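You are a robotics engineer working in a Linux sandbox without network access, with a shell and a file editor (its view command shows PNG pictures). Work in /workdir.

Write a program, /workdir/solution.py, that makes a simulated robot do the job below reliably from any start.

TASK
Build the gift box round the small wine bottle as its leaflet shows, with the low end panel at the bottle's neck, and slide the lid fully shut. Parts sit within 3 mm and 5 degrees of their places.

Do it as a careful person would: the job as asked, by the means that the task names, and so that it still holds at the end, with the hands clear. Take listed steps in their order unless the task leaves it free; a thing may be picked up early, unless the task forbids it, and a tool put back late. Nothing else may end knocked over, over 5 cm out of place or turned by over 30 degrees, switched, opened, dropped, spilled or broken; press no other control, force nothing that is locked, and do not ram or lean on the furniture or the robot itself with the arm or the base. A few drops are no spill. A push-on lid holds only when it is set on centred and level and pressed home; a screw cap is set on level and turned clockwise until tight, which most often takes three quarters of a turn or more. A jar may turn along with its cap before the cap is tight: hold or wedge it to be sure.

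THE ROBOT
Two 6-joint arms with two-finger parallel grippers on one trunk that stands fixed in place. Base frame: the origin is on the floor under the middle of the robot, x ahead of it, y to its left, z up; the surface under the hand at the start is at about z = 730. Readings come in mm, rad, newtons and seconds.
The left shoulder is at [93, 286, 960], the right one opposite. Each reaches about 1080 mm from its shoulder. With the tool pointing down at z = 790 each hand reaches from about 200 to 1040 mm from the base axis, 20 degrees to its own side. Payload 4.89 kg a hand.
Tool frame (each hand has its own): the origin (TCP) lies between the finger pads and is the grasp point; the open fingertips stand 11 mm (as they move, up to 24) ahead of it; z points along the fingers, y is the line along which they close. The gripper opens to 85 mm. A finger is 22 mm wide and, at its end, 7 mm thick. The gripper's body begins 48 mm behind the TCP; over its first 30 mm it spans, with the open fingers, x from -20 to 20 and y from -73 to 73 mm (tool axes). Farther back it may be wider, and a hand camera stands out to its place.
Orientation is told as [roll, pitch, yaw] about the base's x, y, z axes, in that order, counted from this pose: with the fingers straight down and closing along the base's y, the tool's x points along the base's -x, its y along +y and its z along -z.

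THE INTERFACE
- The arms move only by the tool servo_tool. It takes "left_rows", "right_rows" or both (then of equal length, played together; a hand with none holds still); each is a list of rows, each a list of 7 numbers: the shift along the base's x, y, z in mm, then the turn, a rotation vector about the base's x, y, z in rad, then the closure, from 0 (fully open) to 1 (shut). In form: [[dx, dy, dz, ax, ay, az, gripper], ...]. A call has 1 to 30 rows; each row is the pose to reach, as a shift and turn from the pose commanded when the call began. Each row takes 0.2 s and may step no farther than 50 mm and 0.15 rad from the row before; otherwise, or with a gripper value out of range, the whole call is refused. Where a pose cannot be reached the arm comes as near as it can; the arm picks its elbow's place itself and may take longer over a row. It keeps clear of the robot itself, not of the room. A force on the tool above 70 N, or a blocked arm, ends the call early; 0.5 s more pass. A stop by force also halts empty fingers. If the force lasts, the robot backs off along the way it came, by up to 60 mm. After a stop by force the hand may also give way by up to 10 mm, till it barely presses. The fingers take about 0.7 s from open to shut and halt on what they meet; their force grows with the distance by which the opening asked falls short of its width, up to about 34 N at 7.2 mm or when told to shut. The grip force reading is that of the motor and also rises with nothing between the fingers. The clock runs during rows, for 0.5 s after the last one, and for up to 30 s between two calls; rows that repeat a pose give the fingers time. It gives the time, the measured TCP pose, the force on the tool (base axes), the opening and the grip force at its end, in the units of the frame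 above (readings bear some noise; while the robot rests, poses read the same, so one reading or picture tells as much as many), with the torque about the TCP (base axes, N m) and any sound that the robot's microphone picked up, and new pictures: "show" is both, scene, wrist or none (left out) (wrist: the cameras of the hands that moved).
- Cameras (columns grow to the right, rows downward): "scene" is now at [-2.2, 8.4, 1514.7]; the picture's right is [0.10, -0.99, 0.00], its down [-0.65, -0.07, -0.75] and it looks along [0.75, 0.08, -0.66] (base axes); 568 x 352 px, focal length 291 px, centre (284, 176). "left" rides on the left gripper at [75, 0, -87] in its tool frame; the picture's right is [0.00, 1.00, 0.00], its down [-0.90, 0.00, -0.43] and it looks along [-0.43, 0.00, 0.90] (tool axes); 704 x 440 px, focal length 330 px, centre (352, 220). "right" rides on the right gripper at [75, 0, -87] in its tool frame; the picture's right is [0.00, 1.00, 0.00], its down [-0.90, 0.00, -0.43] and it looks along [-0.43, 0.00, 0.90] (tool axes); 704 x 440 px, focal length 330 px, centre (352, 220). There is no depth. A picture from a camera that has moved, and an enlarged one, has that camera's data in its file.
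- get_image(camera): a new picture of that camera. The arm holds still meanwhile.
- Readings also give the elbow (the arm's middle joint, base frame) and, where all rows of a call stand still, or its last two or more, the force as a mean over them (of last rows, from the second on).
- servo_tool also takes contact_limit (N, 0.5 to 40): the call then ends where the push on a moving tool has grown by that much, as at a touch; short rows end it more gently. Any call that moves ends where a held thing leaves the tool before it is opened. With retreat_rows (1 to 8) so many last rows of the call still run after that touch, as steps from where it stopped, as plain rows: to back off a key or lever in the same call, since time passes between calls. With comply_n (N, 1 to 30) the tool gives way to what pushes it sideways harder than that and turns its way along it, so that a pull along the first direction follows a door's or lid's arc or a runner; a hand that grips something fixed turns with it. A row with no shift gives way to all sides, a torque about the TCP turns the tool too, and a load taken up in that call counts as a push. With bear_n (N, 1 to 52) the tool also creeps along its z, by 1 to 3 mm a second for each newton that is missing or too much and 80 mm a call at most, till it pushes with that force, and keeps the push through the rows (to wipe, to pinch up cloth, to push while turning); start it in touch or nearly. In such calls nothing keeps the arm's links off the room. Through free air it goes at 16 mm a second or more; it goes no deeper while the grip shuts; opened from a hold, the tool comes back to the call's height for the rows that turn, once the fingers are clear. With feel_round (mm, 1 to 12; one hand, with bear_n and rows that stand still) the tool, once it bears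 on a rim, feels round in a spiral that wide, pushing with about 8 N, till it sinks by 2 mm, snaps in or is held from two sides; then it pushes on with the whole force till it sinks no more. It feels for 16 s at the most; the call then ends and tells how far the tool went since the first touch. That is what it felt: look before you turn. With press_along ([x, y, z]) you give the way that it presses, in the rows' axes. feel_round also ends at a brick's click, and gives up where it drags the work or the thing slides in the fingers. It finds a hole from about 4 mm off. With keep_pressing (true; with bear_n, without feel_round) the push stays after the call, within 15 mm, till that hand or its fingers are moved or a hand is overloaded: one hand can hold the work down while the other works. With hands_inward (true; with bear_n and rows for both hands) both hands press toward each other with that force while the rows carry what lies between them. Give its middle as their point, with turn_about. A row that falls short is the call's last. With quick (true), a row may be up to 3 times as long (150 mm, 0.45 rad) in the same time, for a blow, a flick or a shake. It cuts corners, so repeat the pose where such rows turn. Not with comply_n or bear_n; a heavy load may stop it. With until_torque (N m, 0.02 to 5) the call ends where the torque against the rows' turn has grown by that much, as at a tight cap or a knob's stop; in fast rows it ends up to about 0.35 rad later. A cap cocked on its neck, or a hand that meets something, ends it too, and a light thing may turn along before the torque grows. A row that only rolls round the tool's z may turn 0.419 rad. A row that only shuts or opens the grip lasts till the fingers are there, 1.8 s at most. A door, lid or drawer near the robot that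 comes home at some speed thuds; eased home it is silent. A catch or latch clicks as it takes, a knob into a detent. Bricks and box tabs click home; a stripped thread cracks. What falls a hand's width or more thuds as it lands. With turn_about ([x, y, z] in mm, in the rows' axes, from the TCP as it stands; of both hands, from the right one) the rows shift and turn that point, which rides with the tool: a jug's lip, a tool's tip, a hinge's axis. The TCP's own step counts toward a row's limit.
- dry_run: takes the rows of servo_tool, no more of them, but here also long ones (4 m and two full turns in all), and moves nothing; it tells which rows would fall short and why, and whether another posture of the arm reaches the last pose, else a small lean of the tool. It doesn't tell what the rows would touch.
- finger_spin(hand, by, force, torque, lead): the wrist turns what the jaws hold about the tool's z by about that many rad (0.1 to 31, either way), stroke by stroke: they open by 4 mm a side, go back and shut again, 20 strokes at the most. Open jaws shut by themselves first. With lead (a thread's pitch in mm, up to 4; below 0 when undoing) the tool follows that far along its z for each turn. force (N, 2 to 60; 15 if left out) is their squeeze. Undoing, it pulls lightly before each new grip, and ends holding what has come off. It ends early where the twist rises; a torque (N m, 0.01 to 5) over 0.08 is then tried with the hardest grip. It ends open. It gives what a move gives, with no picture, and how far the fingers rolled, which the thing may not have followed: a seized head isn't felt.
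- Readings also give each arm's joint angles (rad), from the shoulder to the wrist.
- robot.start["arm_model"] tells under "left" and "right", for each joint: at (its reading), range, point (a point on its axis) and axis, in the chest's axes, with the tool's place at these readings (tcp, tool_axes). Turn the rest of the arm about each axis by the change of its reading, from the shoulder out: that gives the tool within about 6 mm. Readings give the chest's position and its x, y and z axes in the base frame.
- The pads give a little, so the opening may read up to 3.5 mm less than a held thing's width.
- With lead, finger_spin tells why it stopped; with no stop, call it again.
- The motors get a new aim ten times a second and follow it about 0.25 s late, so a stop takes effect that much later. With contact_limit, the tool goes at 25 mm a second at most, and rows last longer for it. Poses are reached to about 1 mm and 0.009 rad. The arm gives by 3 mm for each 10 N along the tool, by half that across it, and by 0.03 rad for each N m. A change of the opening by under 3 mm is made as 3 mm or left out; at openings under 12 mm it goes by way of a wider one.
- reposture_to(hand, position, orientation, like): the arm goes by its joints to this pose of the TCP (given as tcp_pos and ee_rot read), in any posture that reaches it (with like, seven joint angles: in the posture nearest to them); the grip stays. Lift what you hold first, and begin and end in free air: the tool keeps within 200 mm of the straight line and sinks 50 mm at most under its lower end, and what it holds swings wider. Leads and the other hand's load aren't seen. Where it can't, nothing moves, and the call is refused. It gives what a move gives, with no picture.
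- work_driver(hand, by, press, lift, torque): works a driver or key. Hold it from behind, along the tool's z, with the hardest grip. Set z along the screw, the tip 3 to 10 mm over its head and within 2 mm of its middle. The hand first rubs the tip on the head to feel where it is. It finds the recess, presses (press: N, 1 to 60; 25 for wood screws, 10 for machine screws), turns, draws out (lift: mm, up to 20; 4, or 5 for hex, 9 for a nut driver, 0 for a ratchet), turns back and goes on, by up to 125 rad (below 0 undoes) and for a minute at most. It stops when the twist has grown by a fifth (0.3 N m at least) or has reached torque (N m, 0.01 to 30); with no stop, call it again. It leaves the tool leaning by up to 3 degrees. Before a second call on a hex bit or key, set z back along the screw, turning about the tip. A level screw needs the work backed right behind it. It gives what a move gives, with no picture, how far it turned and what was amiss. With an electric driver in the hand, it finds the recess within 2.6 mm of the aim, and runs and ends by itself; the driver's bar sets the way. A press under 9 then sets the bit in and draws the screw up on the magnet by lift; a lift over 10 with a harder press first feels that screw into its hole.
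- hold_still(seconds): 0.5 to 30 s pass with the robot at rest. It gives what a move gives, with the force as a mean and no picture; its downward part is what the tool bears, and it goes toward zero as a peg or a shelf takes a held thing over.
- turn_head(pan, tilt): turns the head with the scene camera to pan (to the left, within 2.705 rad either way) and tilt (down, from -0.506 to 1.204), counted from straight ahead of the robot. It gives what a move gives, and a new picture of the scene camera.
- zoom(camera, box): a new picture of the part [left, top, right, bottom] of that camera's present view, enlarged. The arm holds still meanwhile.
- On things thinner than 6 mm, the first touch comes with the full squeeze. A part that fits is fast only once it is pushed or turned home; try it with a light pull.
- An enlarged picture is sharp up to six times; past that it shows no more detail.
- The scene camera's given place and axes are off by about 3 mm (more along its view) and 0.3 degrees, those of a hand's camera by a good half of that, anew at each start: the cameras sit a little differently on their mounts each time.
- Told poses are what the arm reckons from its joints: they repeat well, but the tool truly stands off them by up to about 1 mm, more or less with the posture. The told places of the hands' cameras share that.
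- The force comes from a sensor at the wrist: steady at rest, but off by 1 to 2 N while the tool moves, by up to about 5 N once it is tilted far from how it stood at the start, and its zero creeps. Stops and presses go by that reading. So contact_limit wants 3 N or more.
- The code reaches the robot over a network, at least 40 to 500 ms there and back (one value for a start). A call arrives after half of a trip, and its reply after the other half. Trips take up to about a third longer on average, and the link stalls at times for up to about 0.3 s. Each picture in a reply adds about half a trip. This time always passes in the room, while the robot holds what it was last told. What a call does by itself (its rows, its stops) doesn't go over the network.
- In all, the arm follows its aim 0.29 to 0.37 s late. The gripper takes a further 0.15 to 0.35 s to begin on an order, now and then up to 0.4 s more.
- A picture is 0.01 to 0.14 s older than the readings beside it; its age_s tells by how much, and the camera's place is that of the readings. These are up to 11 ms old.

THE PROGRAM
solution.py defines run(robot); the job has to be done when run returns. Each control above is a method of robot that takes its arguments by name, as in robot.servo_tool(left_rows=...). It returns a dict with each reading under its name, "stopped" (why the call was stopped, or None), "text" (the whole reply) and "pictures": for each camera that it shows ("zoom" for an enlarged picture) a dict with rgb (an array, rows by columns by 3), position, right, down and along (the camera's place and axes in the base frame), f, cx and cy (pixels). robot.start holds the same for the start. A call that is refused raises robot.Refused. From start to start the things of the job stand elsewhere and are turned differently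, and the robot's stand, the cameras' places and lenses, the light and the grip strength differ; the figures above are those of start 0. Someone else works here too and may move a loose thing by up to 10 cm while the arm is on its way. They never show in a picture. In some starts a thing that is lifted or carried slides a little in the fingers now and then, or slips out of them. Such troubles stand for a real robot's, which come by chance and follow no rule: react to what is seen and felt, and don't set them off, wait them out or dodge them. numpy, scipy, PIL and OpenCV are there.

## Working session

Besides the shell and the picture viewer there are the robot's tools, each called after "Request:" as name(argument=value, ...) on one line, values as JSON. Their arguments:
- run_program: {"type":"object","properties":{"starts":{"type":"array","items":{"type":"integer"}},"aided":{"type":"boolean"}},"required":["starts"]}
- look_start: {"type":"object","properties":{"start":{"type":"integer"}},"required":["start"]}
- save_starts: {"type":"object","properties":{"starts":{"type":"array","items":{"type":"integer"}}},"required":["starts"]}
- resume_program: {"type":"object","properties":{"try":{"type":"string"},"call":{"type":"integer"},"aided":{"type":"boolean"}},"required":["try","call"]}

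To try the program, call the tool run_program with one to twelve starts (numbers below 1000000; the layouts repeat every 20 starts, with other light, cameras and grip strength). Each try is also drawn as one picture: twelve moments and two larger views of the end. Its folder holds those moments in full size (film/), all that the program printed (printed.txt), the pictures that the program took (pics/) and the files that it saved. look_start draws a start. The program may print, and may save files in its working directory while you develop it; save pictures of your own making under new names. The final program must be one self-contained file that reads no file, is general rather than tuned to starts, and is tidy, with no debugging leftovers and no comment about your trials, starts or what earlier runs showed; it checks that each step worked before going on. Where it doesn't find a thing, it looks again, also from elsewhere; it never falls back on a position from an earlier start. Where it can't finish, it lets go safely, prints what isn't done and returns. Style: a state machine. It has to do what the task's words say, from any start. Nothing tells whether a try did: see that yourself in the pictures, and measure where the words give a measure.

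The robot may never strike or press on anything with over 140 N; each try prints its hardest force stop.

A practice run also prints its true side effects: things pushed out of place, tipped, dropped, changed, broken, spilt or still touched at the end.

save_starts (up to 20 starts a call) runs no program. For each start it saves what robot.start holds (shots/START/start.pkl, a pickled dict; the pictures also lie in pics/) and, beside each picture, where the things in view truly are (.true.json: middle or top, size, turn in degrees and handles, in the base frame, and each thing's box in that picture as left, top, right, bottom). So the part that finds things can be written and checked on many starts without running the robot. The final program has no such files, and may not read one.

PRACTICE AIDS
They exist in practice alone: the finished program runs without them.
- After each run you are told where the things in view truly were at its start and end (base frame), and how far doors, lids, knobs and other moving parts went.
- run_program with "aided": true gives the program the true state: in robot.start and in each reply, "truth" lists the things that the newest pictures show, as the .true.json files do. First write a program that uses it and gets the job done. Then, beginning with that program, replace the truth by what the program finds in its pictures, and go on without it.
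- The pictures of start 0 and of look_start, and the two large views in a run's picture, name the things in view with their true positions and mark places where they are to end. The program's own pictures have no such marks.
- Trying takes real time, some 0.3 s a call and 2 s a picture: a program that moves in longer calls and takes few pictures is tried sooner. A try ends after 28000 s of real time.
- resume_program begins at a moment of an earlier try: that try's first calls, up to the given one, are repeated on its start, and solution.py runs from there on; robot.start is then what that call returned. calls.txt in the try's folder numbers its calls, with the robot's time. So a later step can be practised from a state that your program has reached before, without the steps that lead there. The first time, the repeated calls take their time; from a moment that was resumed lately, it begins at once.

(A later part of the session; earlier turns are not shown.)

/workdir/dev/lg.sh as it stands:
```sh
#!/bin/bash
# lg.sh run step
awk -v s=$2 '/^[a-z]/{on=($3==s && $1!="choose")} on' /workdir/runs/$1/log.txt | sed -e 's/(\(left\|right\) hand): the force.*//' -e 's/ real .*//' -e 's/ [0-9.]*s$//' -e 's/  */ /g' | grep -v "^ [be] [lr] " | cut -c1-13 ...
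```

Request:
run_program(starts=[40,41,42,43,44,45,46,47,49,51,54,56])

```text
start 40: the program ran to its end; ended at 958 s after 488 calls; force stops 0; side effects: none; picture: runs/028_start40/film.png
truly, at the start (base frame, mm): grooved walnut corner post middle [705.0, -95.0, 790.0], turned 0.0 degrees; grooved walnut corner post middle [705.0, -145.0, 790.0], turned -90.0 degrees; grooved walnut corner post middle [705.0, -195.0, 790.0], turned -90.0 degrees; grooved walnut corner post middle [705.0, -245.0, 790.0], turned -180.0 degrees; railed side panel middle [836.0, 420.0, 785.0], turned -90.0 degrees; railed side panel middle [891.0, 420.0, 785.0], turned -90.0 degrees; tall end panel middle [775.0, 356.0, 785.0], turned -90.0 degrees; low end panel middle [775.0, 484.0, 779.0], turned -90.0 degrees; bottle neck cradle middle [720.0, 356.0, 766.0], turned -90.0 degrees; bottle foot cradle middle [952.0, 361.0, 756.0], turned 122.0 degrees; small wine bottle middle [927.0, -319.0, 840.0], turned -20.0 degrees; small sliding lid middle [815.0, -166.0, 769.0], turned -90.0 degrees; teal kit board middle [820.0, 120.0, 748.0], turned -90.0 degrees; mortised gift box floor middle [835.0, 120.0, 749.0], turned -90.0 degrees; gift box leaflet middle [1089.0, 345.0, 863.0], turned -90.0 degrees
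truly, at the end (base frame, mm): grooved walnut corner post middle [887.0, 228.0, 790.0], turned 180.0 degrees; grooved walnut corner post middle [783.0, 228.0, 790.0], turned -91.0 degrees; grooved walnut corner post middle [783.0, 12.0, 790.0], turned 0.0 degrees; grooved walnut corner post middle [887.0, 12.0, 790.0], turned 90.0 degrees; railed side panel middle [788.0, 120.0, 794.0], turned -90.0 degrees; railed side panel middle [882.0, 120.0, 794.0], turned 90.0 degrees; tall end panel middle [836.0, 228.0, 794.0], turned 0.0 degrees; low end panel middle [835.0, 12.0, 788.0], turned 0.0 degrees; bottle neck cradle middle [835.0, 48.0, 767.0], turned 180.0 degrees; bottle foot cradle middle [835.0, 180.0, 762.0], turned 180.0 degrees; small wine bottle middle [835.0, 123.0, 788.0], turned 0.0 degrees; small sliding lid middle [815.0, -166.0, 769.0], turned -90.0 degrees; mortised gift box floor middle [835.0, 120.0, 749.0], turned -90.0 degrees; teal kit board middle [820.0, 120.0, 748.0], turned -90.0 degrees; gift box leaflet middle [1089.0, 345.0, 863.0], turned -90.0 degrees; ice pail leaflet middle [1089.0, -105.0, 863.0], turned -90.0 degrees
Setback: the neck cradle has slipped out of the fingers
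Setback: the low end panel has caught and moved in the fingers
Setback: the low end panel has caught and moved in the fingers
Setback: the hands cannot pass the low end panel
Setback: the hands cannot pass the low end panel
Setback: the hands cannot pass the low end panel
Setback: the low end panel does not find its grooves
Setback: the low end panel does not find its grooves
Setback: the low end panel does not find its grooves
Setback: the bottle does not sit in its place
Setback: no grasp suits the bottle
setbacks [0, 0, 0, 0, 0, 1, 1, 0, 0, 0, 8, 1, 0] real 1153

start 41: the program ran to its end; ended at 631 s after 304 calls; force stops 0; side effects: none; picture: runs/028_start41/film.png
truly, at the start (base frame, mm): grooved walnut corner post middle [605.0, -95.0, 790.0], turned 0.0 degrees; grooved walnut corner post middle [605.0, -145.0, 790.0], turned -90.0 degrees; grooved walnut corner post middle [605.0, -195.0, 790.0], turned -90.0 degrees; grooved walnut corner post middle [605.0, -245.0, 790.0], turned -180.0 degrees; railed side panel middle [736.0, 420.0, 785.0], turned -90.0 degrees; railed side panel middle [791.0, 420.0, 785.0], turned -90.0 degrees; tall end panel middle [675.0, 356.0, 785.0], turned -90.0 degrees; low end panel middle [675.0, 484.0, 779.0], turned -90.0 degrees; bottle neck cradle middle [620.0, 356.0, 766.0], turned -90.0 degrees; bottle foot cradle middle [548.0, 511.0, 744.0], turned 97.0 degrees; small wine bottle middle [808.0, -300.0, 840.0], turned 78.0 degrees; small sliding lid middle [715.0, -166.0, 769.0], turned -90.0 degrees; ice pail leaflet middle [989.0, -105.0, 863.0], turned -90.0 degrees; mortised gift box floor middle [735.0, 120.0, 749.0], turned -90.0 degrees; teal kit board middle [720.0, 120.0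, 748.0], turned -90.0 degrees; gift box leaflet middle [989.0, 345.0, 863.0], turned -90.0 degrees
truly, at the end (base frame, mm): grooved walnut corner post middle [786.0, 227.0, 790.0], turned -179.0 degrees; grooved walnut corner post middle [682.0, 226.0, 790.0], turned -89.0 degrees; grooved walnut corner post middle [685.0, 10.0, 790.0], turned 1.0 degrees; grooved walnut corner post middle [789.0, 11.0, 790.0], turned 91.0 degrees; railed side panel middle [688.0, 118.0, 794.0], turned -89.0 degrees; railed side panel middle [782.0, 119.0, 794.0], turned 91.0 degrees; tall end panel middle [734.0, 226.0, 794.0], turned 1.0 degrees; low end panel middle [737.0, 10.0, 788.0], turned 1.0 degrees; bottle neck cradle middle [737.0, 46.0, 767.0], turned 1.0 degrees; bottle foot cradle middle [735.0, 178.0, 762.0], turned 1.0 degrees; small wine bottle middle [736.0, 121.0, 788.0], turned -179.0 degrees; small sliding lid middle [736.0, 112.0, 831.0], turned -89.0 degrees
The gift box is built and its lid is shut.
setbacks [0, 0, 0, 0, 0, 0, 0, 0, 0, 0, 0, 0, 0] real 713

start 42: the program crashed; ended at 231 s after 103 calls; force stops 0; side effects: none; picture: runs/028_start42/film.png
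truly, at the start (base frame, mm): grooved walnut corner post middle [555.0, -145.0, 790.0], turned 0.0 degrees; grooved walnut corner post middle [555.0, -195.0, 790.0], turned -90.0 degrees; grooved walnut corner post middle [555.0, -245.0, 790.0], turned -90.0 degrees; grooved walnut corner post middle [555.0, -295.0, 790.0], turned -180.0 degrees; railed side panel middle [686.0, 370.0, 785.0], turned -90.0 degrees; railed side panel middle [741.0, 370.0, 785.0], turned -90.0 degrees; tall end panel middle [625.0, 306.0, 785.0], turned -90.0 degrees; low end panel middle [625.0, 434.0, 779.0], turned -90.0 degrees; bottle neck cradle middle [570.0, 306.0, 766.0], turned -90.0 degrees; bottle foot cradle middle [538.0, 462.0, 756.0], turned -80.0 degrees; small wine bottle middle [711.0, -505.0, 756.0], turned -177.0 degrees; small sliding lid middle [665.0, -216.0, 769.0], turned -90.0 degrees; teal kit board middle [670.0, 70.0, 748.0], turned -90.0 degrees; mortised gift box floor middle [685.0, 70.0, 749.0], turned -90.0 degrees; gift box leaflet middle [939.0, 295.0, 863.0], turned -90.0 degrees
truly, at the end (base frame, mm): grooved walnut corner post middle [736.0, 178.0, 790.0], turned -180.0 degrees; grooved walnut corner post middle [633.0, 177.0, 790.0], turned -90.0 degrees; grooved walnut corner post middle [737.0, -38.0, 790.0], turned 90.0 degrees; railed side panel middle [686.0, 370.0, 785.0], turned -90.0 degrees; railed side panel middle [741.0, 370.0, 785.0], turned -90.0 degrees; tall end panel middle [625.0, 306.0, 785.0], turned -90.0 degrees; low end panel middle [625.0, 434.0, 779.0], turned -90.0 degrees; bottle neck cradle middle [570.0, 306.0, 766.0], turned -90.0 degrees; bottle foot cradle middle [538.0, 462.0, 756.0], turned -80.0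 degrees; teal kit board middle [670.0, 70.0, 748.0], turned -90.0 degrees; mortised gift box floor middle [685.0, 70.0, 749.0], turned -90.0 degrees; gift box leaflet middle [939.0, 295.0, 863.0], turned -90.0 degrees
Setback: the corner post has slipped out of the fingers
Traceback (most recent call last):
  File "solution.py", line 4, in run
    logged.run(robot,lambda job,n:sum(job.setbacks)>10)
    ~~~~~~~~~~^^^^^^^^^^^^^^^^^^^^^^^^^^^^^^^^^^^^^^^^^
  File "/workdir/dev/logged.py", line 113, in run
    job.run();print('setbacks',job.setbacks,'real',round(time.time()-t0))
    ~~~~~~~^^
  File "/workdir/dev/core.py", line 1434, in run
    state = state()
  File "/workdir/dev/logged.py", line 102, in g
    try: r=f()
           ~^^
  File "/workdir/dev/core.py", line 1582, in choose
    plans = [plan for plan in (make_plan(part, self.step) for part in parts) if plan]
                              ^^^^^^^^^^^^^^^^^^^^^^^^^^^^^^^^^^^^^^^^^^^^^^
  File "/workdir/dev/core.py", line 1582, in <genexpr>
    plans = [plan for plan in (make_plan(part, self.step) for part in parts) if plan]
                               ~~~~~~~~~^^^^^^^^^^^^^^^^^
  File "/workdir/dev/core.py", line 1290, in plan_fetch
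    if self.plan_meeting(part, step, arm, grasp.pose, grasp.width):
       ~~~~~~~~~~~~~~~~~^^^^^^^^^^^^^^^^^^^^^^^^^^^^^^^^^^^^^^^^^^
  File "/workdir/dev/core.py", line 1307, in plan_meeting
    for pose in self.meeting_poses(part, giver, held, grasp.pose):
                ~~~~~~~~~~~~~~~~~~^^^^^^^^^^^^^^^^^^^^^^^^^^^^^^^
  File "/workdir/dev/core.py", line 1323, in meeting_poses
    yield level(*place, yaw) @ frame(turn=-tip * Y) @ upright @ inverse(own)
                                                                ~~~~~~~^^^^^
  File "/workdir/dev/core.py", line 38, in inverse
    return np.linalg.inv(pose)
           ~~~~~~~~~~~~~^^^^^^
numpy.linalg.LinAlgError: Singular matrix

start 43: the program ran to its end; ended at 722 s after 313 calls; force stops 0; side effects: none; picture: runs/028_start43/film.png
truly, at the start (base frame, mm): grooved walnut corner post middle [605.0, -95.0, 790.0], turned 0.0 degrees; grooved walnut corner post middle [605.0, -145.0, 790.0], turned -90.0 degrees; grooved walnut corner post middle [605.0, -195.0, 790.0], turned -90.0 degrees; grooved walnut corner post middle [605.0, -245.0, 790.0], turned -180.0 degrees; railed side panel middle [736.0, 420.0, 785.0], turned -90.0 degrees; railed side panel middle [791.0, 420.0, 785.0], turned -90.0 degrees; tall end panel middle [675.0, 356.0, 785.0], turned -90.0 degrees; low end panel middle [675.0, 484.0, 779.0], turned -90.0 degrees; bottle neck cradle middle [620.0, 356.0, 766.0], turned -90.0 degrees; bottle foot cradle middle [568.0, 161.0, 756.0], turned -30.0 degrees; small wine bottle middle [804.0, -204.0, 840.0], turned -6.0 degrees; small sliding lid middle [715.0, -166.0, 769.0], turned -90.0 degrees; teal kit board middle [720.0, 120.0, 748.0], turned -90.0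 degrees; mortised gift box floor middle [735.0, 120.0, 749.0], turned -90.0 degrees
truly, at the end (base frame, mm): grooved walnut corner post middle [787.0, 227.0, 790.0], turned 178.0 degrees; grooved walnut corner post middle [683.0, 230.0, 790.0], turned -92.0 degrees; grooved walnut corner post middle [677.0, 14.0, 790.0], turned -2.0 degrees; grooved walnut corner post middle [780.0, 11.0, 790.0], turned 88.0 degrees; railed side panel middle [685.0, 122.0, 794.0], turned -92.0 degrees; railed side panel middle [779.0, 119.0, 794.0], turned 88.0 degrees; tall end panel middle [735.0, 229.0, 794.0], turned -2.0 degrees; low end panel middle [728.0, 13.0, 788.0], turned -2.0 degrees; bottle neck cradle middle [729.0, 49.0, 767.0], turned -2.0 degrees; bottle foot cradle middle [734.0, 180.0, 762.0], turned 178.0 degrees; small wine bottle middle [732.0, 122.0, 788.0], turned 178.0 degrees; small sliding lid middle [732.0, 115.0, 831.0], turned -92.0 degrees
The gift box is built and its lid is shut.
setbacks [0, 0, 0, 0, 0, 0, 0, 0, 0, 0, 0, 0, 0] real 823

start 44: the program ran to its end; ended at 695 s after 315 calls; force stops 0; side effects: none; picture: runs/028_start44/film.png
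truly, at the start (base frame, mm): grooved walnut corner post middle [655.0, -195.0, 790.0], turned 0.0 degrees; grooved walnut corner post middle [655.0, -245.0, 790.0], turned -90.0 degrees; grooved walnut corner post middle [655.0, -295.0, 790.0], turned -90.0 degrees; grooved walnut corner post middle [655.0, -345.0, 790.0], turned -180.0 degrees; railed side panel middle [786.0, 320.0, 785.0], turned -90.0 degrees; railed side panel middle [841.0, 320.0, 785.0], turned -90.0 degrees; tall end panel middle [725.0, 256.0, 785.0], turned -90.0 degrees; low end panel middle [725.0, 384.0, 779.0], turned -90.0 degrees; bottle neck cradle middle [670.0, 256.0, 766.0], turned -90.0 degrees; bottle foot cradle middle [629.0, 113.0, 756.0], turned -58.0 degrees; small wine bottle middle [860.0, -361.0, 840.0], turned 89.0 degrees; small sliding lid middle [765.0, -266.0, 769.0], turned -90.0 degrees; teal kit board middle [770.0, 20.0, 748.0], turned -90.0 degrees; mortised gift box floor middle [785.0, 20.0, 749.0], turned -90.0 degrees
truly, at the end (base frame, mm): grooved walnut corner post middle [837.0, 129.0, 790.0], turned -180.0 degrees; grooved walnut corner post middle [733.0, 128.0, 790.0], turned -90.0 degrees; grooved walnut corner post middle [734.0, -88.0, 790.0], turned 0.0 degrees; grooved walnut corner post middle [838.0, -88.0, 790.0], turned 90.0 degrees; railed side panel middle [739.0, 20.0, 794.0], turned -90.0 degrees; railed side panel middle [833.0, 21.0, 794.0], turned 90.0 degrees; tall end panel middle [786.0, 129.0, 794.0], turned 0.0 degrees; low end panel middle [786.0, -88.0, 788.0], turned -180.0 degrees; bottle neck cradle middle [786.0, -52.0, 767.0], turned -180.0 degrees; small wine bottle middle [786.0, 21.0, 788.0], turned -176.0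 degrees; small sliding lid middle [785.0, 15.0, 831.0], turned -90.0 degrees
Setback: the tall end panel has caught and moved in the fingers
The gift box is built and its lid is shut.
setbacks [0, 0, 0, 0, 0, 0, 0, 0, 0, 1, 0, 0, 0] real 770

start 45: the program crashed; ended at 217 s after 105 calls; force stops 0; side effects: none; picture: runs/028_start45/film.png
truly, at the start (base frame, mm): grooved walnut corner post middle [555.0, -195.0, 790.0], turned 0.0 degrees; grooved walnut corner post middle [555.0, -245.0, 790.0], turned -90.0 degrees; grooved walnut corner post middle [555.0, -295.0, 790.0], turned -90.0 degrees; grooved walnut corner post middle [555.0, -345.0, 790.0], turned -180.0 degrees; railed side panel middle [686.0, 320.0, 785.0], turned -90.0 degrees; railed side panel middle [741.0, 320.0, 785.0], turned -90.0 degrees; tall end panel middle [625.0, 256.0, 785.0], turned -90.0 degrees; low end panel middle [625.0, 384.0, 779.0], turned -90.0 degrees; bottle neck cradle middle [570.0, 256.0, 766.0], turned -90.0 degrees; bottle foot cradle middle [495.0, 433.0, 734.0], turned 78.0 degrees; small wine bottle middle [682.0, -549.0, 756.0], turned 0.0 degrees; small sliding lid middle [665.0, -266.0, 769.0], turned -90.0 degrees; mortised gift box floor middle [685.0, 20.0, 749.0], turned -90.0 degrees; teal kit board middle [670.0, 20.0, 748.0], turned -90.0 degrees; gift box leaflet middle [939.0, 245.0, 863.0], turned -90.0 degrees; ice pail leaflet middle [939.0, -205.0, 863.0], turned -90.0 degrees
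truly, at the end (base frame, mm): grooved walnut corner post middle [736.0, -88.0, 790.0], turned 90.0 degrees; grooved walnut corner post middle [633.0, 128.0, 790.0], turned -90.0 degrees; grooved walnut corner post middle [555.0, -295.0, 790.0], turned -91.0 degrees; grooved walnut corner post middle [737.0, 127.0, 790.0], turned 180.0 degrees; railed side panel middle [686.0, 320.0, 785.0], turned -90.0 degrees; railed side panel middle [741.0, 320.0, 785.0], turned -90.0 degrees; tall end panel middle [625.0, 256.0, 785.0], turned -90.0 degrees; low end panel middle [625.0, 384.0, 779.0], turned -90.0 degrees; bottle neck cradle middle [570.0, 256.0, 766.0], turned -90.0 degrees; bottle foot cradle middle [495.0, 433.0, 734.0], turned 78.0 degrees; small wine bottle middle [682.0, -549.0, 756.0], turned 0.0 degrees; small sliding lid middle [665.0, -266.0, 769.0], turned -90.0 degrees; mortised gift box floor middle [685.0, 20.0, 749.0], turned -90.0 degrees; teal kit board middle [670.0, 20.0, 748.0], turned -90.0 degrees
Setback: the corner post has slipped out of the fingers
Traceback (most recent call last):
  File "solution.py", line 4, in run
    logged.run(robot,lambda job,n:sum(job.setbacks)>10)
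    ~~~~~~~~~~^^^^^^^^^^^^^^^^^^^^^^^^^^^^^^^^^^^^^^^^^
  File "/workdir/dev/logged.py", line 113, in run
    job.run();print('setbacks',job.setbacks,'real',round(time.time()-t0))
    ~~~~~~~^^
  File "/workdir/dev/core.py", line 1434, in run
    state = state()
  File "/workdir/dev/logged.py", line 102, in g
    try: r=f()
           ~^^
  File "/workdir/dev/core.py", line 1582, in choose
    plans = [plan for plan in (make_plan(part, self.step) for part in parts) if plan]
                              ^^^^^^^^^^^^^^^^^^^^^^^^^^^^^^^^^^^^^^^^^^^^^^
  File "/workdir/dev/core.py", line 1582, in <genexpr>
    plans = [plan for plan in (make_plan(part, self.step) for part in parts) if plan]
                               ~~~~~~~~~^^^^^^^^^^^^^^^^^
  File "/workdir/dev/core.py", line 1290, in plan_fetch
    if self.plan_meeting(part, step, arm, grasp.pose, grasp.width):
       ~~~~~~~~~~~~~~~~~^^^^^^^^^^^^^^^^^^^^^^^^^^^^^^^^^^^^^^^^^^
  File "/workdir/dev/core.py", line 1307, in plan_meeting
    for pose in self.meeting_poses(part, giver, held, grasp.pose):
                ~~~~~~~~~~~~~~~~~~^^^^^^^^^^^^^^^^^^^^^^^^^^^^^^^
  File "/workdir/dev/core.py", line 1323, in meeting_poses
    yield level(*place, yaw) @ frame(turn=-tip * Y) @ upright @ inverse(own)
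                                                                ~~~~~~~^^^^^
  File "/workdir/dev/core.py", line 38, in inverse
    return np.linalg.inv(pose)
           ~~~~~~~~~~~~~^^^^^^
numpy.linalg.LinAlgError: Singular matrix

start 46: the program ran to its end; ended at 532 s after 174 calls; force stops 0; side effects: none; picture: runs/028_start46/film.png
truly, at the start (base frame, mm): grooved walnut corner post middle [655.0, -295.0, 790.0], turned 0.0 degrees; grooved walnut corner post middle [655.0, -345.0, 790.0], turned -90.0 degrees; grooved walnut corner post middle [655.0, -395.0, 790.0], turned -90.0 degrees; grooved walnut corner post middle [655.0, -445.0, 790.0], turned -180.0 degrees; railed side panel middle [786.0, 220.0, 785.0], turned -90.0 degrees; railed side panel middle [841.0, 220.0, 785.0], turned -90.0 degrees; tall end panel middle [725.0, 156.0, 785.0], turned -90.0 degrees; low end panel middle [725.0, 284.0, 779.0], turned -90.0 degrees; bottle neck cradle middle [670.0, 156.0, 766.0], turned -90.0 degrees; bottle foot cradle middle [622.0, 377.0, 734.0], turned 19.0 degrees; small wine bottle middle [877.0, -497.0, 840.0], turned -54.0 degrees; small sliding lid middle [765.0, -366.0, 769.0], turned -90.0 degrees; teal kit board middle [770.0, -80.0, 748.0], turned -90.0 degrees
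truly, at the end (base frame, mm): grooved walnut corner post middle [837.0, -187.0, 790.0], turned 90.0 degrees; grooved walnut corner post middle [837.0, 29.0, 790.0], turned 180.0 degrees; grooved walnut corner post middle [733.0, 29.0, 790.0], turned -90.0 degrees; grooved walnut corner post middle [705.0, -350.0, 751.0], turned 8.0 degrees; railed side panel middle [786.0, 220.0, 785.0], turned -90.0 degrees; railed side panel middle [841.0, 220.0, 785.0], turned -90.0 degrees; tall end panel middle [725.0, 156.0, 785.0], turned -90.0 degrees; low end panel middle [725.0, 284.0, 779.0], turned -90.0 degrees; bottle neck cradle middle [670.0, 156.0, 766.0], turned -90.0 degrees; bottle foot cradle middle [622.0, 377.0, 734.0], turned 19.0 degrees; small wine bottle middle [877.0, -497.0, 840.0], turned -54.0 degrees; small sliding lid middle [765.0, -366.0, 769.0], turned -90.0 degrees; mortised gift box floor middle [785.0, -79.0, 749.0], turned -90.0 degrees; teal kit board middle [770.0, -80.0, 748.0], turned -90.0 degrees
Setback: the corner post has slipped out of the fingers
Setback: no grasp suits the corner post
Setback: no grasp suits the corner post
Setback: no grasp suits the corner post
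Setback: no grasp suits the corner post
Setback: no grasp suits the corner post
Setback: no grasp suits the corner post
Setback: no grasp suits the corner post
Setback: no grasp suits the corner post
Setback: no grasp suits the corner post
Setback: no grasp suits the corner post
setbacks [0, 0, 0, 11, 0, 0, 0, 0, 0, 0, 0, 0, 0] real 742

start 47: the program ran to its end; ended at 637 s after 308 calls; force stops 0; side effects: none; picture: runs/028_start47/film.png
truly, at the start (base frame, mm): grooved walnut corner post middle [755.0, -145.0, 790.0], turned 0.0 degrees; grooved walnut corner post middle [755.0, -195.0, 790.0], turned -90.0 degrees; grooved walnut corner post middle [755.0, -245.0, 790.0], turned -90.0 degrees; grooved walnut corner post middle [755.0, -295.0, 790.0], turned -180.0 degrees; railed side panel middle [886.0, 370.0, 785.0], turned -90.0 degrees; railed side panel middle [941.0, 370.0, 785.0], turned -90.0 degrees; tall end panel middle [825.0, 306.0, 785.0], turned -90.0 degrees; low end panel middle [825.0, 434.0, 779.0], turned -90.0 degrees; bottle neck cradle middle [770.0, 306.0, 766.0], turned -90.0 degrees; small wine bottle middle [993.0, -322.0, 840.0], turned -164.0 degrees; small sliding lid middle [865.0, -216.0, 769.0], turned -90.0 degrees
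truly, at the end (base frame, mm): grooved walnut corner post middle [835.0, 181.0, 790.0], turned -92.0 degrees; grooved walnut corner post middle [939.0, 178.0, 790.0], turned 178.0 degrees; grooved walnut corner post middle [828.0, -35.0, 790.0], turned -2.0 degrees; grooved walnut corner post middle [932.0, -38.0, 790.0], turned 88.0 degrees; railed side panel middle [931.0, 70.0, 794.0], turned 88.0 degrees; railed side panel middle [836.0, 73.0, 794.0], turned -92.0 degrees; tall end panel middle [886.0, 179.0, 794.0], turned -2.0 degrees; low end panel middle [880.0, -37.0, 788.0], turned 178.0 degrees; small wine bottle middle [884.0, 72.0, 788.0], turned -2.0 degrees; small sliding lid middle [884.0, 66.0, 831.0], turned -92.0 degrees
The gift box is built and its lid is shut.
setbacks [0, 0, 0, 0, 0, 0, 0, 0, 0, 0, 0, 0, 0] real 804

start 49: the program ran to its end; ended at 607 s after 316 calls; force stops 0; side effects: none; picture: runs/028_start49/film.png
truly, at the start (base frame, mm): grooved walnut corner post middle [655.0, -195.0, 790.0], turned 0.0 degrees; grooved walnut corner post middle [655.0, -245.0, 790.0], turned -90.0 degrees; grooved walnut corner post middle [655.0, -295.0, 790.0], turned -90.0 degrees; grooved walnut corner post middle [655.0, -345.0, 790.0], turned -180.0 degrees; railed side panel middle [786.0, 320.0, 785.0], turned -90.0 degrees; railed side panel middle [841.0, 320.0, 785.0], turned -90.0 degrees; tall end panel middle [725.0, 256.0, 785.0], turned -90.0 degrees; low end panel middle [725.0, 384.0, 779.0], turned -90.0 degrees; bottle neck cradle middle [670.0, 256.0, 766.0], turned -90.0 degrees; bottle foot cradle middle [642.0, 177.0, 756.0], turned -40.0 degrees; small wine bottle middle [866.0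, -411.0, 840.0], turned 67.0 degrees; small sliding lid middle [765.0, -266.0, 769.0], turned -90.0 degrees; teal kit board middle [770.0, 20.0, 748.0], turned -90.0 degrees; mortised gift box floor middle [785.0, 20.0, 749.0], turned -90.0 degrees
truly, at the end (base frame, mm): grooved walnut corner post middle [836.0, 128.0, 790.0], turned -180.0 degrees; grooved walnut corner post middle [732.0, 127.0, 790.0], turned -89.0 degrees; grooved walnut corner post middle [734.0, -89.0, 790.0], turned 0.0 degrees; grooved walnut corner post middle [838.0, -88.0, 790.0], turned 91.0 degrees; railed side panel middle [738.0, 19.0, 794.0], turned -89.0 degrees; railed side panel middle [832.0, 20.0, 794.0], turned 90.0 degrees; tall end panel middle [784.0, 128.0, 794.0], turned 1.0 degrees; low end panel middle [785.0, -89.0, 788.0], turned -179.0 degrees; bottle neck cradle middle [786.0, -53.0, 767.0], turned -180.0 degrees; small wine bottle middle [785.0, 22.0, 788.0], turned 1.0 degrees; small sliding lid middle [785.0, 14.0, 831.0], turned -89.0 degrees
Setback: the lid does not pass between the posts
The gift box is built and its lid is shut.
setbacks [0, 0, 0, 0, 0, 0, 0, 0, 0, 0, 0, 1, 0] real 704

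start 51: the program ran to its end; ended at 746 s after 375 calls; force stops 0; side effects: none; picture: runs/028_start51/film.png
truly, at the start (base frame, mm): grooved walnut corner post middle [555.0, -145.0, 790.0], turned 0.0 degrees; grooved walnut corner post middle [555.0, -195.0, 790.0], turned -90.0 degrees; grooved walnut corner post middle [555.0, -245.0, 790.0], turned -90.0 degrees; grooved walnut corner post middle [555.0, -295.0, 790.0], turned -180.0 degrees; railed side panel middle [686.0, 370.0, 785.0], turned -90.0 degrees; railed side panel middle [741.0, 370.0, 785.0], turned -90.0 degrees; tall end panel middle [625.0, 306.0, 785.0], turned -90.0 degrees; low end panel middle [625.0, 434.0, 779.0], turned -90.0 degrees; bottle neck cradle middle [570.0, 306.0, 766.0], turned -90.0 degrees; bottle foot cradle middle [570.0, 545.0, 734.0], turned 165.0 degrees; small wine bottle middle [770.0, -367.0, 840.0], turned -90.0 degrees; small sliding lid middle [665.0, -216.0, 769.0], turned -90.0 degrees; ice pail leaflet middle [939.0, -155.0, 863.0], turned -90.0 degrees; teal kit board middle [670.0, 70.0, 748.0], turned -90.0 degrees; mortised gift box floor middle [685.0, 70.0, 749.0], turned -90.0 degrees; gift box leaflet middle [938.0, 315.0, 863.0], turned -90.0 degrees
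truly, at the end (base frame, mm): grooved walnut corner post middle [737.0, 179.0, 790.0], turned 178.0 degrees; grooved walnut corner post middle [633.0, 183.0, 790.0], turned -92.0 degrees; grooved walnut corner post middle [625.0, -34.0, 790.0], turned -3.0 degrees; grooved walnut corner post middle [729.0, -37.0, 790.0], turned 88.0 degrees; railed side panel middle [634.0, 75.0, 794.0], turned -92.0 degrees; railed side panel middle [728.0, 72.0, 794.0], turned 88.0 degrees; tall end panel middle [685.0, 181.0, 794.0], turned -2.0 degrees; low end panel middle [677.0, -35.0, 788.0], turned 178.0 degrees; bottle neck cradle middle [678.0, 1.0, 767.0], turned -2.0 degrees; bottle foot cradle middle [683.0, 133.0, 762.0], turned -2.0 degrees; small wine bottle middle [681.0, 76.0, 788.0], turned -2.0 degrees; small sliding lid middle [680.0, 67.0, 831.0], turned -92.0 degrees
Setback: the tall end panel does not find its grooves
The gift box is built and its lid is shut.
setbacks [0, 0, 0, 0, 0, 0, 0, 0, 0, 1, 0, 0, 0] real 950

start 54: the program ran to its end; ended at 632 s after 332 calls; force stops 0; side effects: gift post2 is still touched; picture: runs/028_start54/film.png
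truly, at the start (base frame, mm): grooved walnut corner post middle [655.0, -295.0, 790.0], turned 0.0 degrees; grooved walnut corner post middle [655.0, -345.0, 790.0], turned -90.0 degrees; grooved walnut corner post middle [655.0, -395.0, 790.0], turned -90.0 degrees; grooved walnut corner post middle [655.0, -445.0, 790.0], turned -180.0 degrees; railed side panel middle [786.0, 220.0, 785.0], turned -90.0 degrees; railed side panel middle [841.0, 220.0, 785.0], turned -90.0 degrees; tall end panel middle [725.0, 156.0, 785.0], turned -90.0 degrees; low end panel middle [725.0, 284.0, 779.0], turned -90.0 degrees; bottle neck cradle middle [670.0, 156.0, 766.0], turned -90.0 degrees; bottle foot cradle middle [597.0, 222.0, 744.0], turned 84.0 degrees; small wine bottle middle [880.0, -420.0, 840.0], turned -5.0 degrees; small sliding lid middle [765.0, -366.0, 769.0], turned -90.0 degrees; teal kit board middle [770.0, -80.0, 748.0], turned -90.0 degrees; mortised gift box floor middle [785.0, -80.0, 749.0], turned -90.0 degrees
truly, at the end (base frame, mm): grooved walnut corner post middle [838.0, -186.0, 790.0], turned 91.0 degrees; grooved walnut corner post middle [682.0, 25.0, 823.0], turned -89.0 degrees; grooved walnut corner post middle [684.0, -206.0, 759.0], turned -179.0 degrees; railed side panel middle [663.0, -94.0, 750.0], turned -90.0 degrees; railed side panel middle [831.0, -79.0, 794.0], turned 91.0 degrees; tall end panel middle [656.0, 42.0, 780.0], turned 1.0 degrees; low end panel middle [725.0, 284.0, 779.0], turned -90.0 degrees; bottle neck cradle middle [786.0, -151.0, 767.0], turned 1.0 degrees; bottle foot cradle middle [784.0, -19.0, 762.0], turned 1.0 degrees; small wine bottle middle [784.0, -78.0, 788.0], turned 1.0 degrees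; small sliding lid middle [765.0, -366.0, 769.0], turned -90.0 degrees; teal kit board middle [770.0, -80.0, 748.0], turned -90.0 degrees; mortised gift box floor middle [784.0, -79.0, 749.0], turned -89.0 degrees; gift box leaflet middle [1039.0, 145.0, 863.0], turned -90.0 degrees
Setback: a corner post has been pushed over
Setback: the tall end panel sticks 86 mm before its seat
Setback: the hands cannot pass the tall end panel
Setback: the hands cannot pass the tall end panel
Setback: the hands cannot pass the tall end panel
Setback: the hands cannot pass the tall end panel
Setback: the fingers have missed the tall end panel
Setback: the fingers have missed the tall end panel
Setback: the fingers have missed the tall end panel
Setback: the fingers have missed the tall end panel
Setback: the fingers have missed the tall end panel
setbacks [0, 0, 0, 0, 0, 0, 0, 0, 1, 10, 0, 0, 0] real 715

start 56: the program ran to its end; ended at 543 s after 303 calls; force stops 0; side effects: none; picture: runs/028_start56/film.png
truly, at the start (base frame, mm): grooved walnut corner post middle [605.0, -295.0, 790.0], turned 0.0 degrees; grooved walnut corner post middle [605.0, -345.0, 790.0], turned -90.0 degrees; grooved walnut corner post middle [605.0, -395.0, 790.0], turned -90.0 degrees; grooved walnut corner post middle [605.0, -445.0, 790.0], turned -180.0 degrees; railed side panel middle [736.0, 220.0, 785.0], turned -90.0 degrees; railed side panel middle [791.0, 220.0, 785.0], turned -90.0 degrees; tall end panel middle [675.0, 156.0, 785.0], turned -90.0 degrees; low end panel middle [675.0, 284.0, 779.0], turned -90.0 degrees; bottle neck cradle middle [620.0, 156.0, 766.0], turned -90.0 degrees; bottle foot cradle middle [840.0, 68.0, 756.0], turned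 86.0 degrees; small wine bottle middle [835.0, -459.0, 840.0], turned -132.0 degrees; small sliding lid middle [715.0, -366.0, 769.0], turned -90.0 degrees; teal kit board middle [720.0, -80.0, 748.0], turned -90.0 degrees; mortised gift box floor middle [735.0, -80.0, 749.0], turned -90.0 degrees; gift box leaflet middle [989.0, 145.0, 863.0], turned -90.0 degrees
truly, at the end (base frame, mm): grooved walnut corner post middle [788.0, 28.0, 790.0], turned 180.0 degrees; grooved walnut corner post middle [683.0, 28.0, 790.0], turned -90.0 degrees; grooved walnut corner post middle [684.0, -189.0, 790.0], turned 0.0 degrees; grooved walnut corner post middle [788.0, -189.0, 790.0], turned 90.0 degrees; railed side panel middle [688.0, -80.0, 794.0], turned -90.0 degrees; railed side panel middle [782.0, -80.0, 794.0], turned 90.0 degrees; tall end panel middle [735.0, 28.0, 794.0], turned 0.0 degrees; low end panel middle [736.0, -189.0, 788.0], turned -180.0 degrees; bottle neck cradle middle [735.0, -152.0, 767.0], turned 0.0 degrees; small wine bottle middle [735.0, -80.0, 788.0], turned 180.0 degrees; small sliding lid middle [735.0, -86.0, 831.0], turned -90.0 degrees
The gift box is built and its lid is shut.
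setbacks [0, 0, 0, 0, 0, 0, 0, 0, 0, 0, 0, 0, 0] real 646
```

```bash
cd /workdir/dev; for s in 42 45 46; do echo == $s; grep -B22 -A3 "slipped out" ../runs/028_start$s/log.txt | grep -v "^      b" | cut -c1-170 | tail -16; done; echo; grep -B14 -A3 "slipped out" ../runs/028_start40/log.txt | grep -v "^      b" | cut -c1-170
```

```text
== 42
approach step 1 call 55 t 121 real 131
      e r 398 fast [-0.29, 0.66, 0.09] [-0.1, -0.1, 0.14]
   18 loose d [ 0.4 -0.   0.1] [-0.   0.3  0.4] sup [0.91, 0.9] 0.9 at [ 555.9 -294.1  790.4] 0.1s
grip step 1 call 58 t 125 real 136
     f [ 555.3 -294.4  829. ] [-0.2  0.1  0.1] [-1. -4. -1.]
      e r 64 slow [-0.06, 0.19, 0.39] [0.03, -0.04, -0.36]
      e r 0 fast [-0.06, 0.19, 0.39] [0.03, -0.04, -0.36]
   opening 17.9
lift step 1 call 60 t 131 real 141
   ! 61 stopped in row 7 (right hand): the held thing left the tool; the commanded pose is now the measured one []
     f [ 555.3 -294.6  858.7] [ 0.2 -0.3 -0.3] [ 5.  3. -1.]
      e r 0 fast [0.0, 0.0, 0.0] [0.0, 0.0, 0.0]
  SETBACK the corner post has slipped out of the fingers
recover step 1 call 62 t 135 real 144
choose step 1 call 62 t 135 real 144
search step 1 call 62 t 135 real 144
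== 45
approach step 3 call 89 t 173 real 201
      e r 430 fast [0.11, -0.09, -0.08] [0.06, -0.06, 0.02]
   24 loose d [-0.   0.1  0.1] [-0.1  0.1 -1. ] sup [1.0, 0.85] 0.92 at [ 554.2 -296.3  790.4] 0.1s
grip step 3 call 92 t 178 real 204
     f [ 554.6 -295.5  828.6] [-0.3  0.2  0.4] [-5. -2.  2.]
      e r 64 slow [-0.12, -0.06, -0.09] [0.05, -0.1, 0.13]
      e r 0 fast [-0.12, -0.06, 0.01] [0.05, -0.1, 0.13]
   opening 18.0
lift step 3 call 94 t 184 real 210
   ! 95 stopped in row 7 (right hand): the held thing left the tool; the commanded pose is now the measured one []
     f [ 554.9 -295.5  858.4] [-0.1 -0.5 -0.3] [5. 1. 1.]
      e r 0 fast [0.0, 0.0, -0.1] [0.0, 0.0, 0.0]
  SETBACK the corner post has slipped out of the fingers
recover step 3 call 96 t 187 real 213
choose step 3 call 96 t 187 real 213
search step 3 call 96 t 187 real 213
== 46
   24 loose d [-0.1  0.1  0. ] [0.1 0.  0.2] sup [0.94, 0.9] 0.91 at [ 655.5 -445.1  790.3] 0.1s
grip step 3 call 89 t 182 real 206
     f [ 654.9 -444.3  828.9] [0.2 0.4 0.1] [-7.  3.  2.]
      e r 64 slow [-0.22, 0.34, 0.24] [0.15, -0.27, -0.17]
      e r 0 fast [-0.22, 0.34, 0.34] [0.15, -0.27, -0.17]
   opening 18.0
lift step 3 call 91 t 188 real 210
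     f [ 654.8 -444.3  859. ] [-0.1  0.3 -0.6] [-7. -1.  0.]
      e r 30 slow [-0.32, 0.34, 0.34] [0.15, -0.27, -0.17]
carry step 3 call 92 t 191 real 212
   ! 93 stopped in row 13 (right hand): the held thing left the tool; the commanded pose is now the measured one []
      e r 0 fast [0.0, 0.0, -0.1] [0.0, -0.11, 0.06]
  SETBACK the corner post has slipped out of the fingers
recover step 3 call 94 t 195 real 217
choose step 3 call 94 t 195 real 217
search step 3 call 94 t 195 real 217

      e l 215 fast [-0.36, -0.03, 0.03] [-0.11, -0.11, 0.15]
   30 loose d [-0.3 -0.7  0.2] [-0.1  0.   0.2] sup [0.89, 0.83] 0.86 at [719.5 356.2 765.7] 0.1s
grip step 5 call 123 t 285 real 287
     f [719.8 356.3 783. ] [ 0.4  0.1 -0.6] [-1.  7.  0.]
      e l 64 slow [-0.16, -0.36, 0.21] [0.03, -0.16, -0.06]
      e l 0 fast [-0.26, -0.26, 0.21] [0.03, -0.16, -0.06]
   opening 43.9
lift step 5 call 125 t 292 real 291
     f [719.7 356.6 812.9] [ 0.8  0.2 -1. ] [-1.  9. -3.]
      e l 30 slow [-0.26, -0.06, 0.11] [0.03, -0.16, -0.06]
carry step 5 call 126 t 294 real 293
   ! 127 stopped in row 14 (left hand): the held thing left the tool; the commanded pose is now the measured one []
      e l 0 fast [0.1, -0.4, 0.1] [-0.13, -0.1, -0.06]
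  SETBACK the neck cradle has slipped out of the fingers
recover step 5 call 128 t 299 real 298
choose step 5 call 128 t 299 real 298
search step 5 call 128 t 299 real 298
```

```bash
cd /workdir/dev; for s in 42 45 46 40; do echo == $s; grep -A40 "slipped out" ../runs/028_start$s/log.txt | grep -v "^      [be]" | cut -c1-170 | head -16; done; ls ../runs/028_start42/*locate*jpg ../runs/028_start45/*locate*jpg ../runs/028_start46/*locate*jpg | tr '\n' ' ' | sed 's/..\/runs\/028_start//g'
```

```text
== 42
  SETBACK the corner post has slipped out of the fingers
recover step 1 call 62 t 135 real 144
choose step 1 call 62 t 135 real 144
search step 1 call 62 t 135 real 144
   19 locate 1 corner post [874.9 145.7 739. ] [ 0. -1. -0.] 91 0.55 2.6s
   20 locate 1 corner post [ 550.5 -291.3  797.7] [-0.  0.  1.] -180 0.79 6.8s
   21 locate 1 corner post [874.8 192.7 739. ] [ 0. -1. -0.] -179 0.6 2.7s
   22 locate 1 corner post [ 556.2 -300.5  820.5] [ 0. -0.  1.] 178 0.48 0.6s
   23 locate 2 corner post [ 555.9 -294.2  797.7] [ 0. -0. -1.] 1 0.58 3.8s
choose step 1 call 71 t 164 real 184
   plan corner post right cost 1.0 [-0.   0.  72.9] [ 0.  0. -1.] w 18.0 38.0 True
approach step 1 call 71 t 164 real 184
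   24 loose d [-0.2  0.1  0.2] [ 0.  -0.1 -0.7] sup [0.99, 0.89] 0.94 at [ 555.3 -243.9  790.5] 0.1s
grip step 1 call 75 t 177 real 192
     f [ 554.1 -245.1  828.9] [-0.8 -0.1  0.2] [  0. -11.   2.]
   opening 17.9
== 45
  SETBACK the corner post has slipped out of the fingers
recover step 3 call 96 t 187 real 213
choose step 3 call 96 t 187 real 213
search step 3 call 96 t 187 real 213
   25 locate 1 corner post [ 560.  -290.8  820. ] [-0.  0.  1.] -91 0.31 3.1s
   26 locate 1 corner post [ 549.4 -294.2  797.8] [-0.  0.  1.] -95 0.85 9.8s
sheet max() iterable argument is empty
   27 locate 1 corner post [ 554.5 -296.4  820. ] [-0.  0.  1.] -91 0.0 4.0s
   28 locate 1 corner post [ 554.3 -297.8  797.7] [0. 0. 1.] -91 0.89 0.8s
   29 locate 2 corner post [ 554.4 -296.5  797.9] [-0. -0. -1.] -0 0.64 3.8s
choose step 3 call 105 t 217 real 255
== 46
  SETBACK the corner post has slipped out of the fingers
recover step 3 call 94 t 195 real 217
choose step 3 call 94 t 195 real 217
search step 3 call 94 t 195 real 217
   25 locate 1 corner post [ 693.1 -317.5  820.3] [-0.  0.  1.] -86 0.28 3.7s
   26 locate 1 corner post [ 698.  -343.6  751. ] [ 0.2 -1.  -0. ] 14 0.61 9.5s
sheet max() iterable argument is empty
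   27 locate 1 corner post [ 693.7 -318.9  820.3] [-0.  0.  1.] 92 0.0 2.9s
   28 locate 1 corner post [ 957.7 -293.   771.7] [-0.  0. -1.] 16 0.41 1.1s
   29 locate 2 corner post [ 705.7 -350.3  751.5] [-0.2  1.   0. ] -166 0.82 4.8s
choose step 3 call 102 t 220 real 260
  SETBACK no grasp suits the corner post
recover step 3 call 102 t 220 real 261
choose step 3 call 102 t 220 real 261
search step 3 call 102 t 220 real 261
   30 locate 1 corner post [ 699.7 -350.   751.5] [-0.3  1.   0. ] -165 0.56 3.0s
== 40
  SETBACK the neck cradle has slipped out of the fingers
recover step 5 call 128 t 299 real 298
choose step 5 call 128 t 299 real 298
search step 5 call 128 t 299 real 298
   31 locate 1 neck cradle [727.5 182.7 760.5] [-0. -0.  1.] 149 0.92 0.8s
   32 locate 1 neck cradle [ 743.  -467.5  748.5] [-0. -0. -1.] 7 0.37 0.7s
sheet max() iterable argument is empty
   33 locate 1 neck cradle [746.3 113.  796.4] [-0. -0.  1.] -8 0.0 0.3s
   34 locate 1 neck cradle [727.6 182.8 760.5] [-0. -0.  1.] 149 0.94 0.6s
   35 locate 2 neck cradle [727.5 182.6 760.2] [-0. -0.  1.] 149 0.92 2.1s
choose step 5 call 136 t 315 real 315
   plan neck cradle left cost 1.0 [ 0.   0.  35.8] [ 0. -0. -1.] w 44.0 64.0 True
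approach step 5 call 136 t 315 real 315
   36 loose d [ 0.2 -0.2 -0. ] [ 0.1 -0.2 -0.2] sup [0.91, 0.96] 0.94 at [727.7 182.4 760.2] 0.1s
grip step 5 call 139 t 320 real 320
     f [728.5 183.  777. ] [ 0.3  0.2 -0.8] [-5.  5.  1.]
42/m005_locate.jpg 42/m006_locate.jpg 42/m008_locate.jpg 42/m009_locate.jpg 42/m010_locate.jpg 42/m011_locate.jpg 42/m012_locate.jpg 42/m013_locate.jpg 42/m014_locate.jpg 42/m019_locate.jpg 42/m020_locate.jpg 42/m021_locate.jpg 42/m022_locate.jpg 42/m023_locate.jpg 45/m005_locate.jpg 45/m006_locate.jpg 45/m008_locate.jpg 45/m009_locate.jpg 45/m010_locate.jpg 45/m012_locate.jpg 45/m013_locate.jpg 45/m014_locate.jpg 45/m025_locate.jpg 45/m026_locate.jpg 45/m028_locate.jpg 45/m029_locate.jpg 46/m005_locate.jpg 46/m006_locate.jpg 46/m008_locate.jpg 46/m009_locate.jpg 46/m010_locate.jpg 46/m011_locate.jpg 46/m012_locate.jpg 46/m013_locate.jpg 46/m014_locate.jpg 46/m025_locate.jpg 46/m026_locate.jpg 46/m028_locate.jpg 46/m029_locate.jpg 46/m030_locate.jpg 46/m031_locate.jpg 46/m033_locate.jpg 46/m034_locate.jpg 46/m035_locate.jpg 46/m036_locate.jpg 46/m038_locate.jpg 46/m039_locate.jpg 46/m040_locate.jpg 46/m041_locate.jpg 46/m043_locate.jpg 46/m044_locate.jpg 46/m045_locate.jpg 46/m046_locate.jpg 46/m048_locate.jpg 46/m049_locate.jpg 46/m050_locate.jpg 46/m051_locate.jpg 46/m053_locate.jpg 46/m054_locate.jpg 46/m055_locate.jpg 46/m056_locate.jpg 46/m058_locate.jpg 46/m059_locate.jpg 46/m060_locate.jpg 46/m061_locate.jpg 46/m063_locate.jpg 46/m064_locate.jpg 46/m065_locate.jpg 46/m066_locate.jpg 46/m068_locate.jpg 46/m069_locate.jpg 46/m070_locate.jpg 46/m071_locate.jpg 46/m073_locate.jpg 46/m074_locate.jpg 
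```

```bash
cd /workdir/dev; bash lg.sh 028_start54 8 | head -70
```

```text
approach step 8 call 194 t 384
 42 loose d [ 1.5 0.2 -0.1] [0.1 0.5 0.1] sup [1.0, 0.99] 0.99 at [785.6 219.9 784.9]
grip step 8 call 197 t 388
 f [787. 219.9 828.9] [-0.5 0.5 0.2] [-5. -5. 3.]
 opening 16.0
lift step 8 call 199 t 394
 f [786.9 219.9 869.3] [ 0.1 -0.1 -1.1] [2. 2. 1.]
carry step 8 call 200 t 396
align step 8 call 201 t 401
 42 box d [-0.2 -0.2 0.1] [-0. -0.1 0. ] sup [0.5, 0.94] 0.84 at [783.5 -80. 749.1]
 43 held d [-0.2 -0.2 0.2] [-0.4 0. 0.1] sup [0.98, 0.93] 0.94 at [736.2 -80.7 892.5]
 44 old 1 d [-1.5 -0.6 0.8] [ 1.1 -2.8 0.2] 0.76
 SETBACK a corner post has been pushed over
recover step 8 call 203 t 401
 f [737.1 -80. 935.9] [ 0. 0.3 -0.6] [-2. 3. 3.]
review step 8 call 205 t 409
 44 box d [0.2 0.2 0.2] [-0. 0. -0.] sup [0.88, 0.9] 0.88 at [783.7 -79.8 749.4]
 45 seated d [-0.1 0. 0. ] [-0.1 -0.3 -0.2] sup [0.88, 0.85] 0.86 at [ 837. -187.1 790.7]
carry step 8 call 211 t 428
align step 8 call 212 t 434
 45 box d [-0.1 -0.3 -0.3] [-0. -0. 0.] sup [0.5, 0.94] 0.84 at [783.6 -80.1 749.1]
 46 held d [-0.2 0.4 -8.8] [ 0.2 0. -0.1] sup [0.99, 0.83] 0.87 at [736.8 -80.4 883.7]
 f [737.7 -80.9 944.4] [-0.2 0.2 -0.8] [-2. 1. 0.]
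 46 box d [0.1 0. 0.1] [ 0. -0. -0.] sup [0.75, 0.93] 0.82 at [783.7 -80. 749.2]
 47 held d [-0. -0.1 -0.1] [-0. 0. -0.] sup [0.96, 0.81] 0.85 at [737. -81.3 892. ]
 f [737.7 -80.9 944.4] [-0.3 0.3 -0.8] [-3. -1. 0.]
insert step 8 call 218 t 438
 f [737.9 -80.4 925.9] [-0.2 -0.4 -0.7] [ 9. -2. 5.]
 short 79.2
align step 8 call 219 t 440
 47 box d [-0.3 -0.1 0.1] [0. 0. 0.] sup [0.92, 0.97] 0.85 at [783.4 -80.1 749.3]
 48 held d [ 0. -0.1 0.2] [-0. 0. 0.] sup [0.99, 0.8] 0.86 at [736.8 -80.6 873.9]
 f [737.8 -80.4 926. ] [-0.3 -0.2 -0.6] [ 6. -4. 5.]
find_grooves step 8 call 222 t 442
 w (-0.8, -0.77) (-0.7, -0.59)
 w (5.3, 5.21) (-0.5, -0.6)
 w (-1.0, -0.81) (-0.8, -0.58)
 w (5.1, 5.22) (-0.8, -0.61)
 w (-0.8, -0.77) (-0.6, -0.61)
 w (4.6, 5.11) (-0.4, -0.6)
 w (-0.9, -0.98) (-0.6, -0.59)
 w (5.1, 5.24) (-0.6, -0.55)
 w (-0.6, -0.66) (-0.7, -0.52)
 w (5.8, 5.32) (-0.6, -0.55)
 w (-0.7, -0.57) (-0.6, -0.51)
 w (5.1, 5.2) (-0.7, -0.51)
 w (-0.8, -0.7) (-0.5, -0.5)
 w (-0.7, -0.72) (-0.5, -0.5)
 w (-0.6, -0.58) (-0.5, -0.51)
align step 8 call 258 t 492
 48 box d [ 0.4 -0.1 -0.3] [-0.1 -0. -0. ] sup [0.2, 0.97] 0.86 at [783.9 -80.2 749. ]
 49 held d [-0. 0.3 0.3] [ 0.2 0. -0. ] sup [0.99, 0.75] 0.82 at [735. -81.4 866.3]
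 f [735.7 -79.9 917.3] [-0.3 -0.1 -0.3] [ 2. -3. 4.]
insert step 8 call 261 t 494
 f [735.9 -80.5 847.3] [-0.5 -0.6 3.1] [24. 3. 4.]
 short 1.2
release step 8 call 262 t 499
inspect step 8 call 264 t 503
 49 box d [-0.1 0.5 0.1] [ 0. -0. 0.] sup [0.97, 0.98] 0.88 at [783.7 -79.7 749.1]
 50 seated d [ 0.2 -0.2 0.4] [ 0.2 0.4 -0. ] sup [0.9, 0.88] 0.89 at [736.9 -80.6 794.4]
 51 old 6 d [ 0.9 0.6 -1.5] [0.1 0. 0.5] 0.85
```

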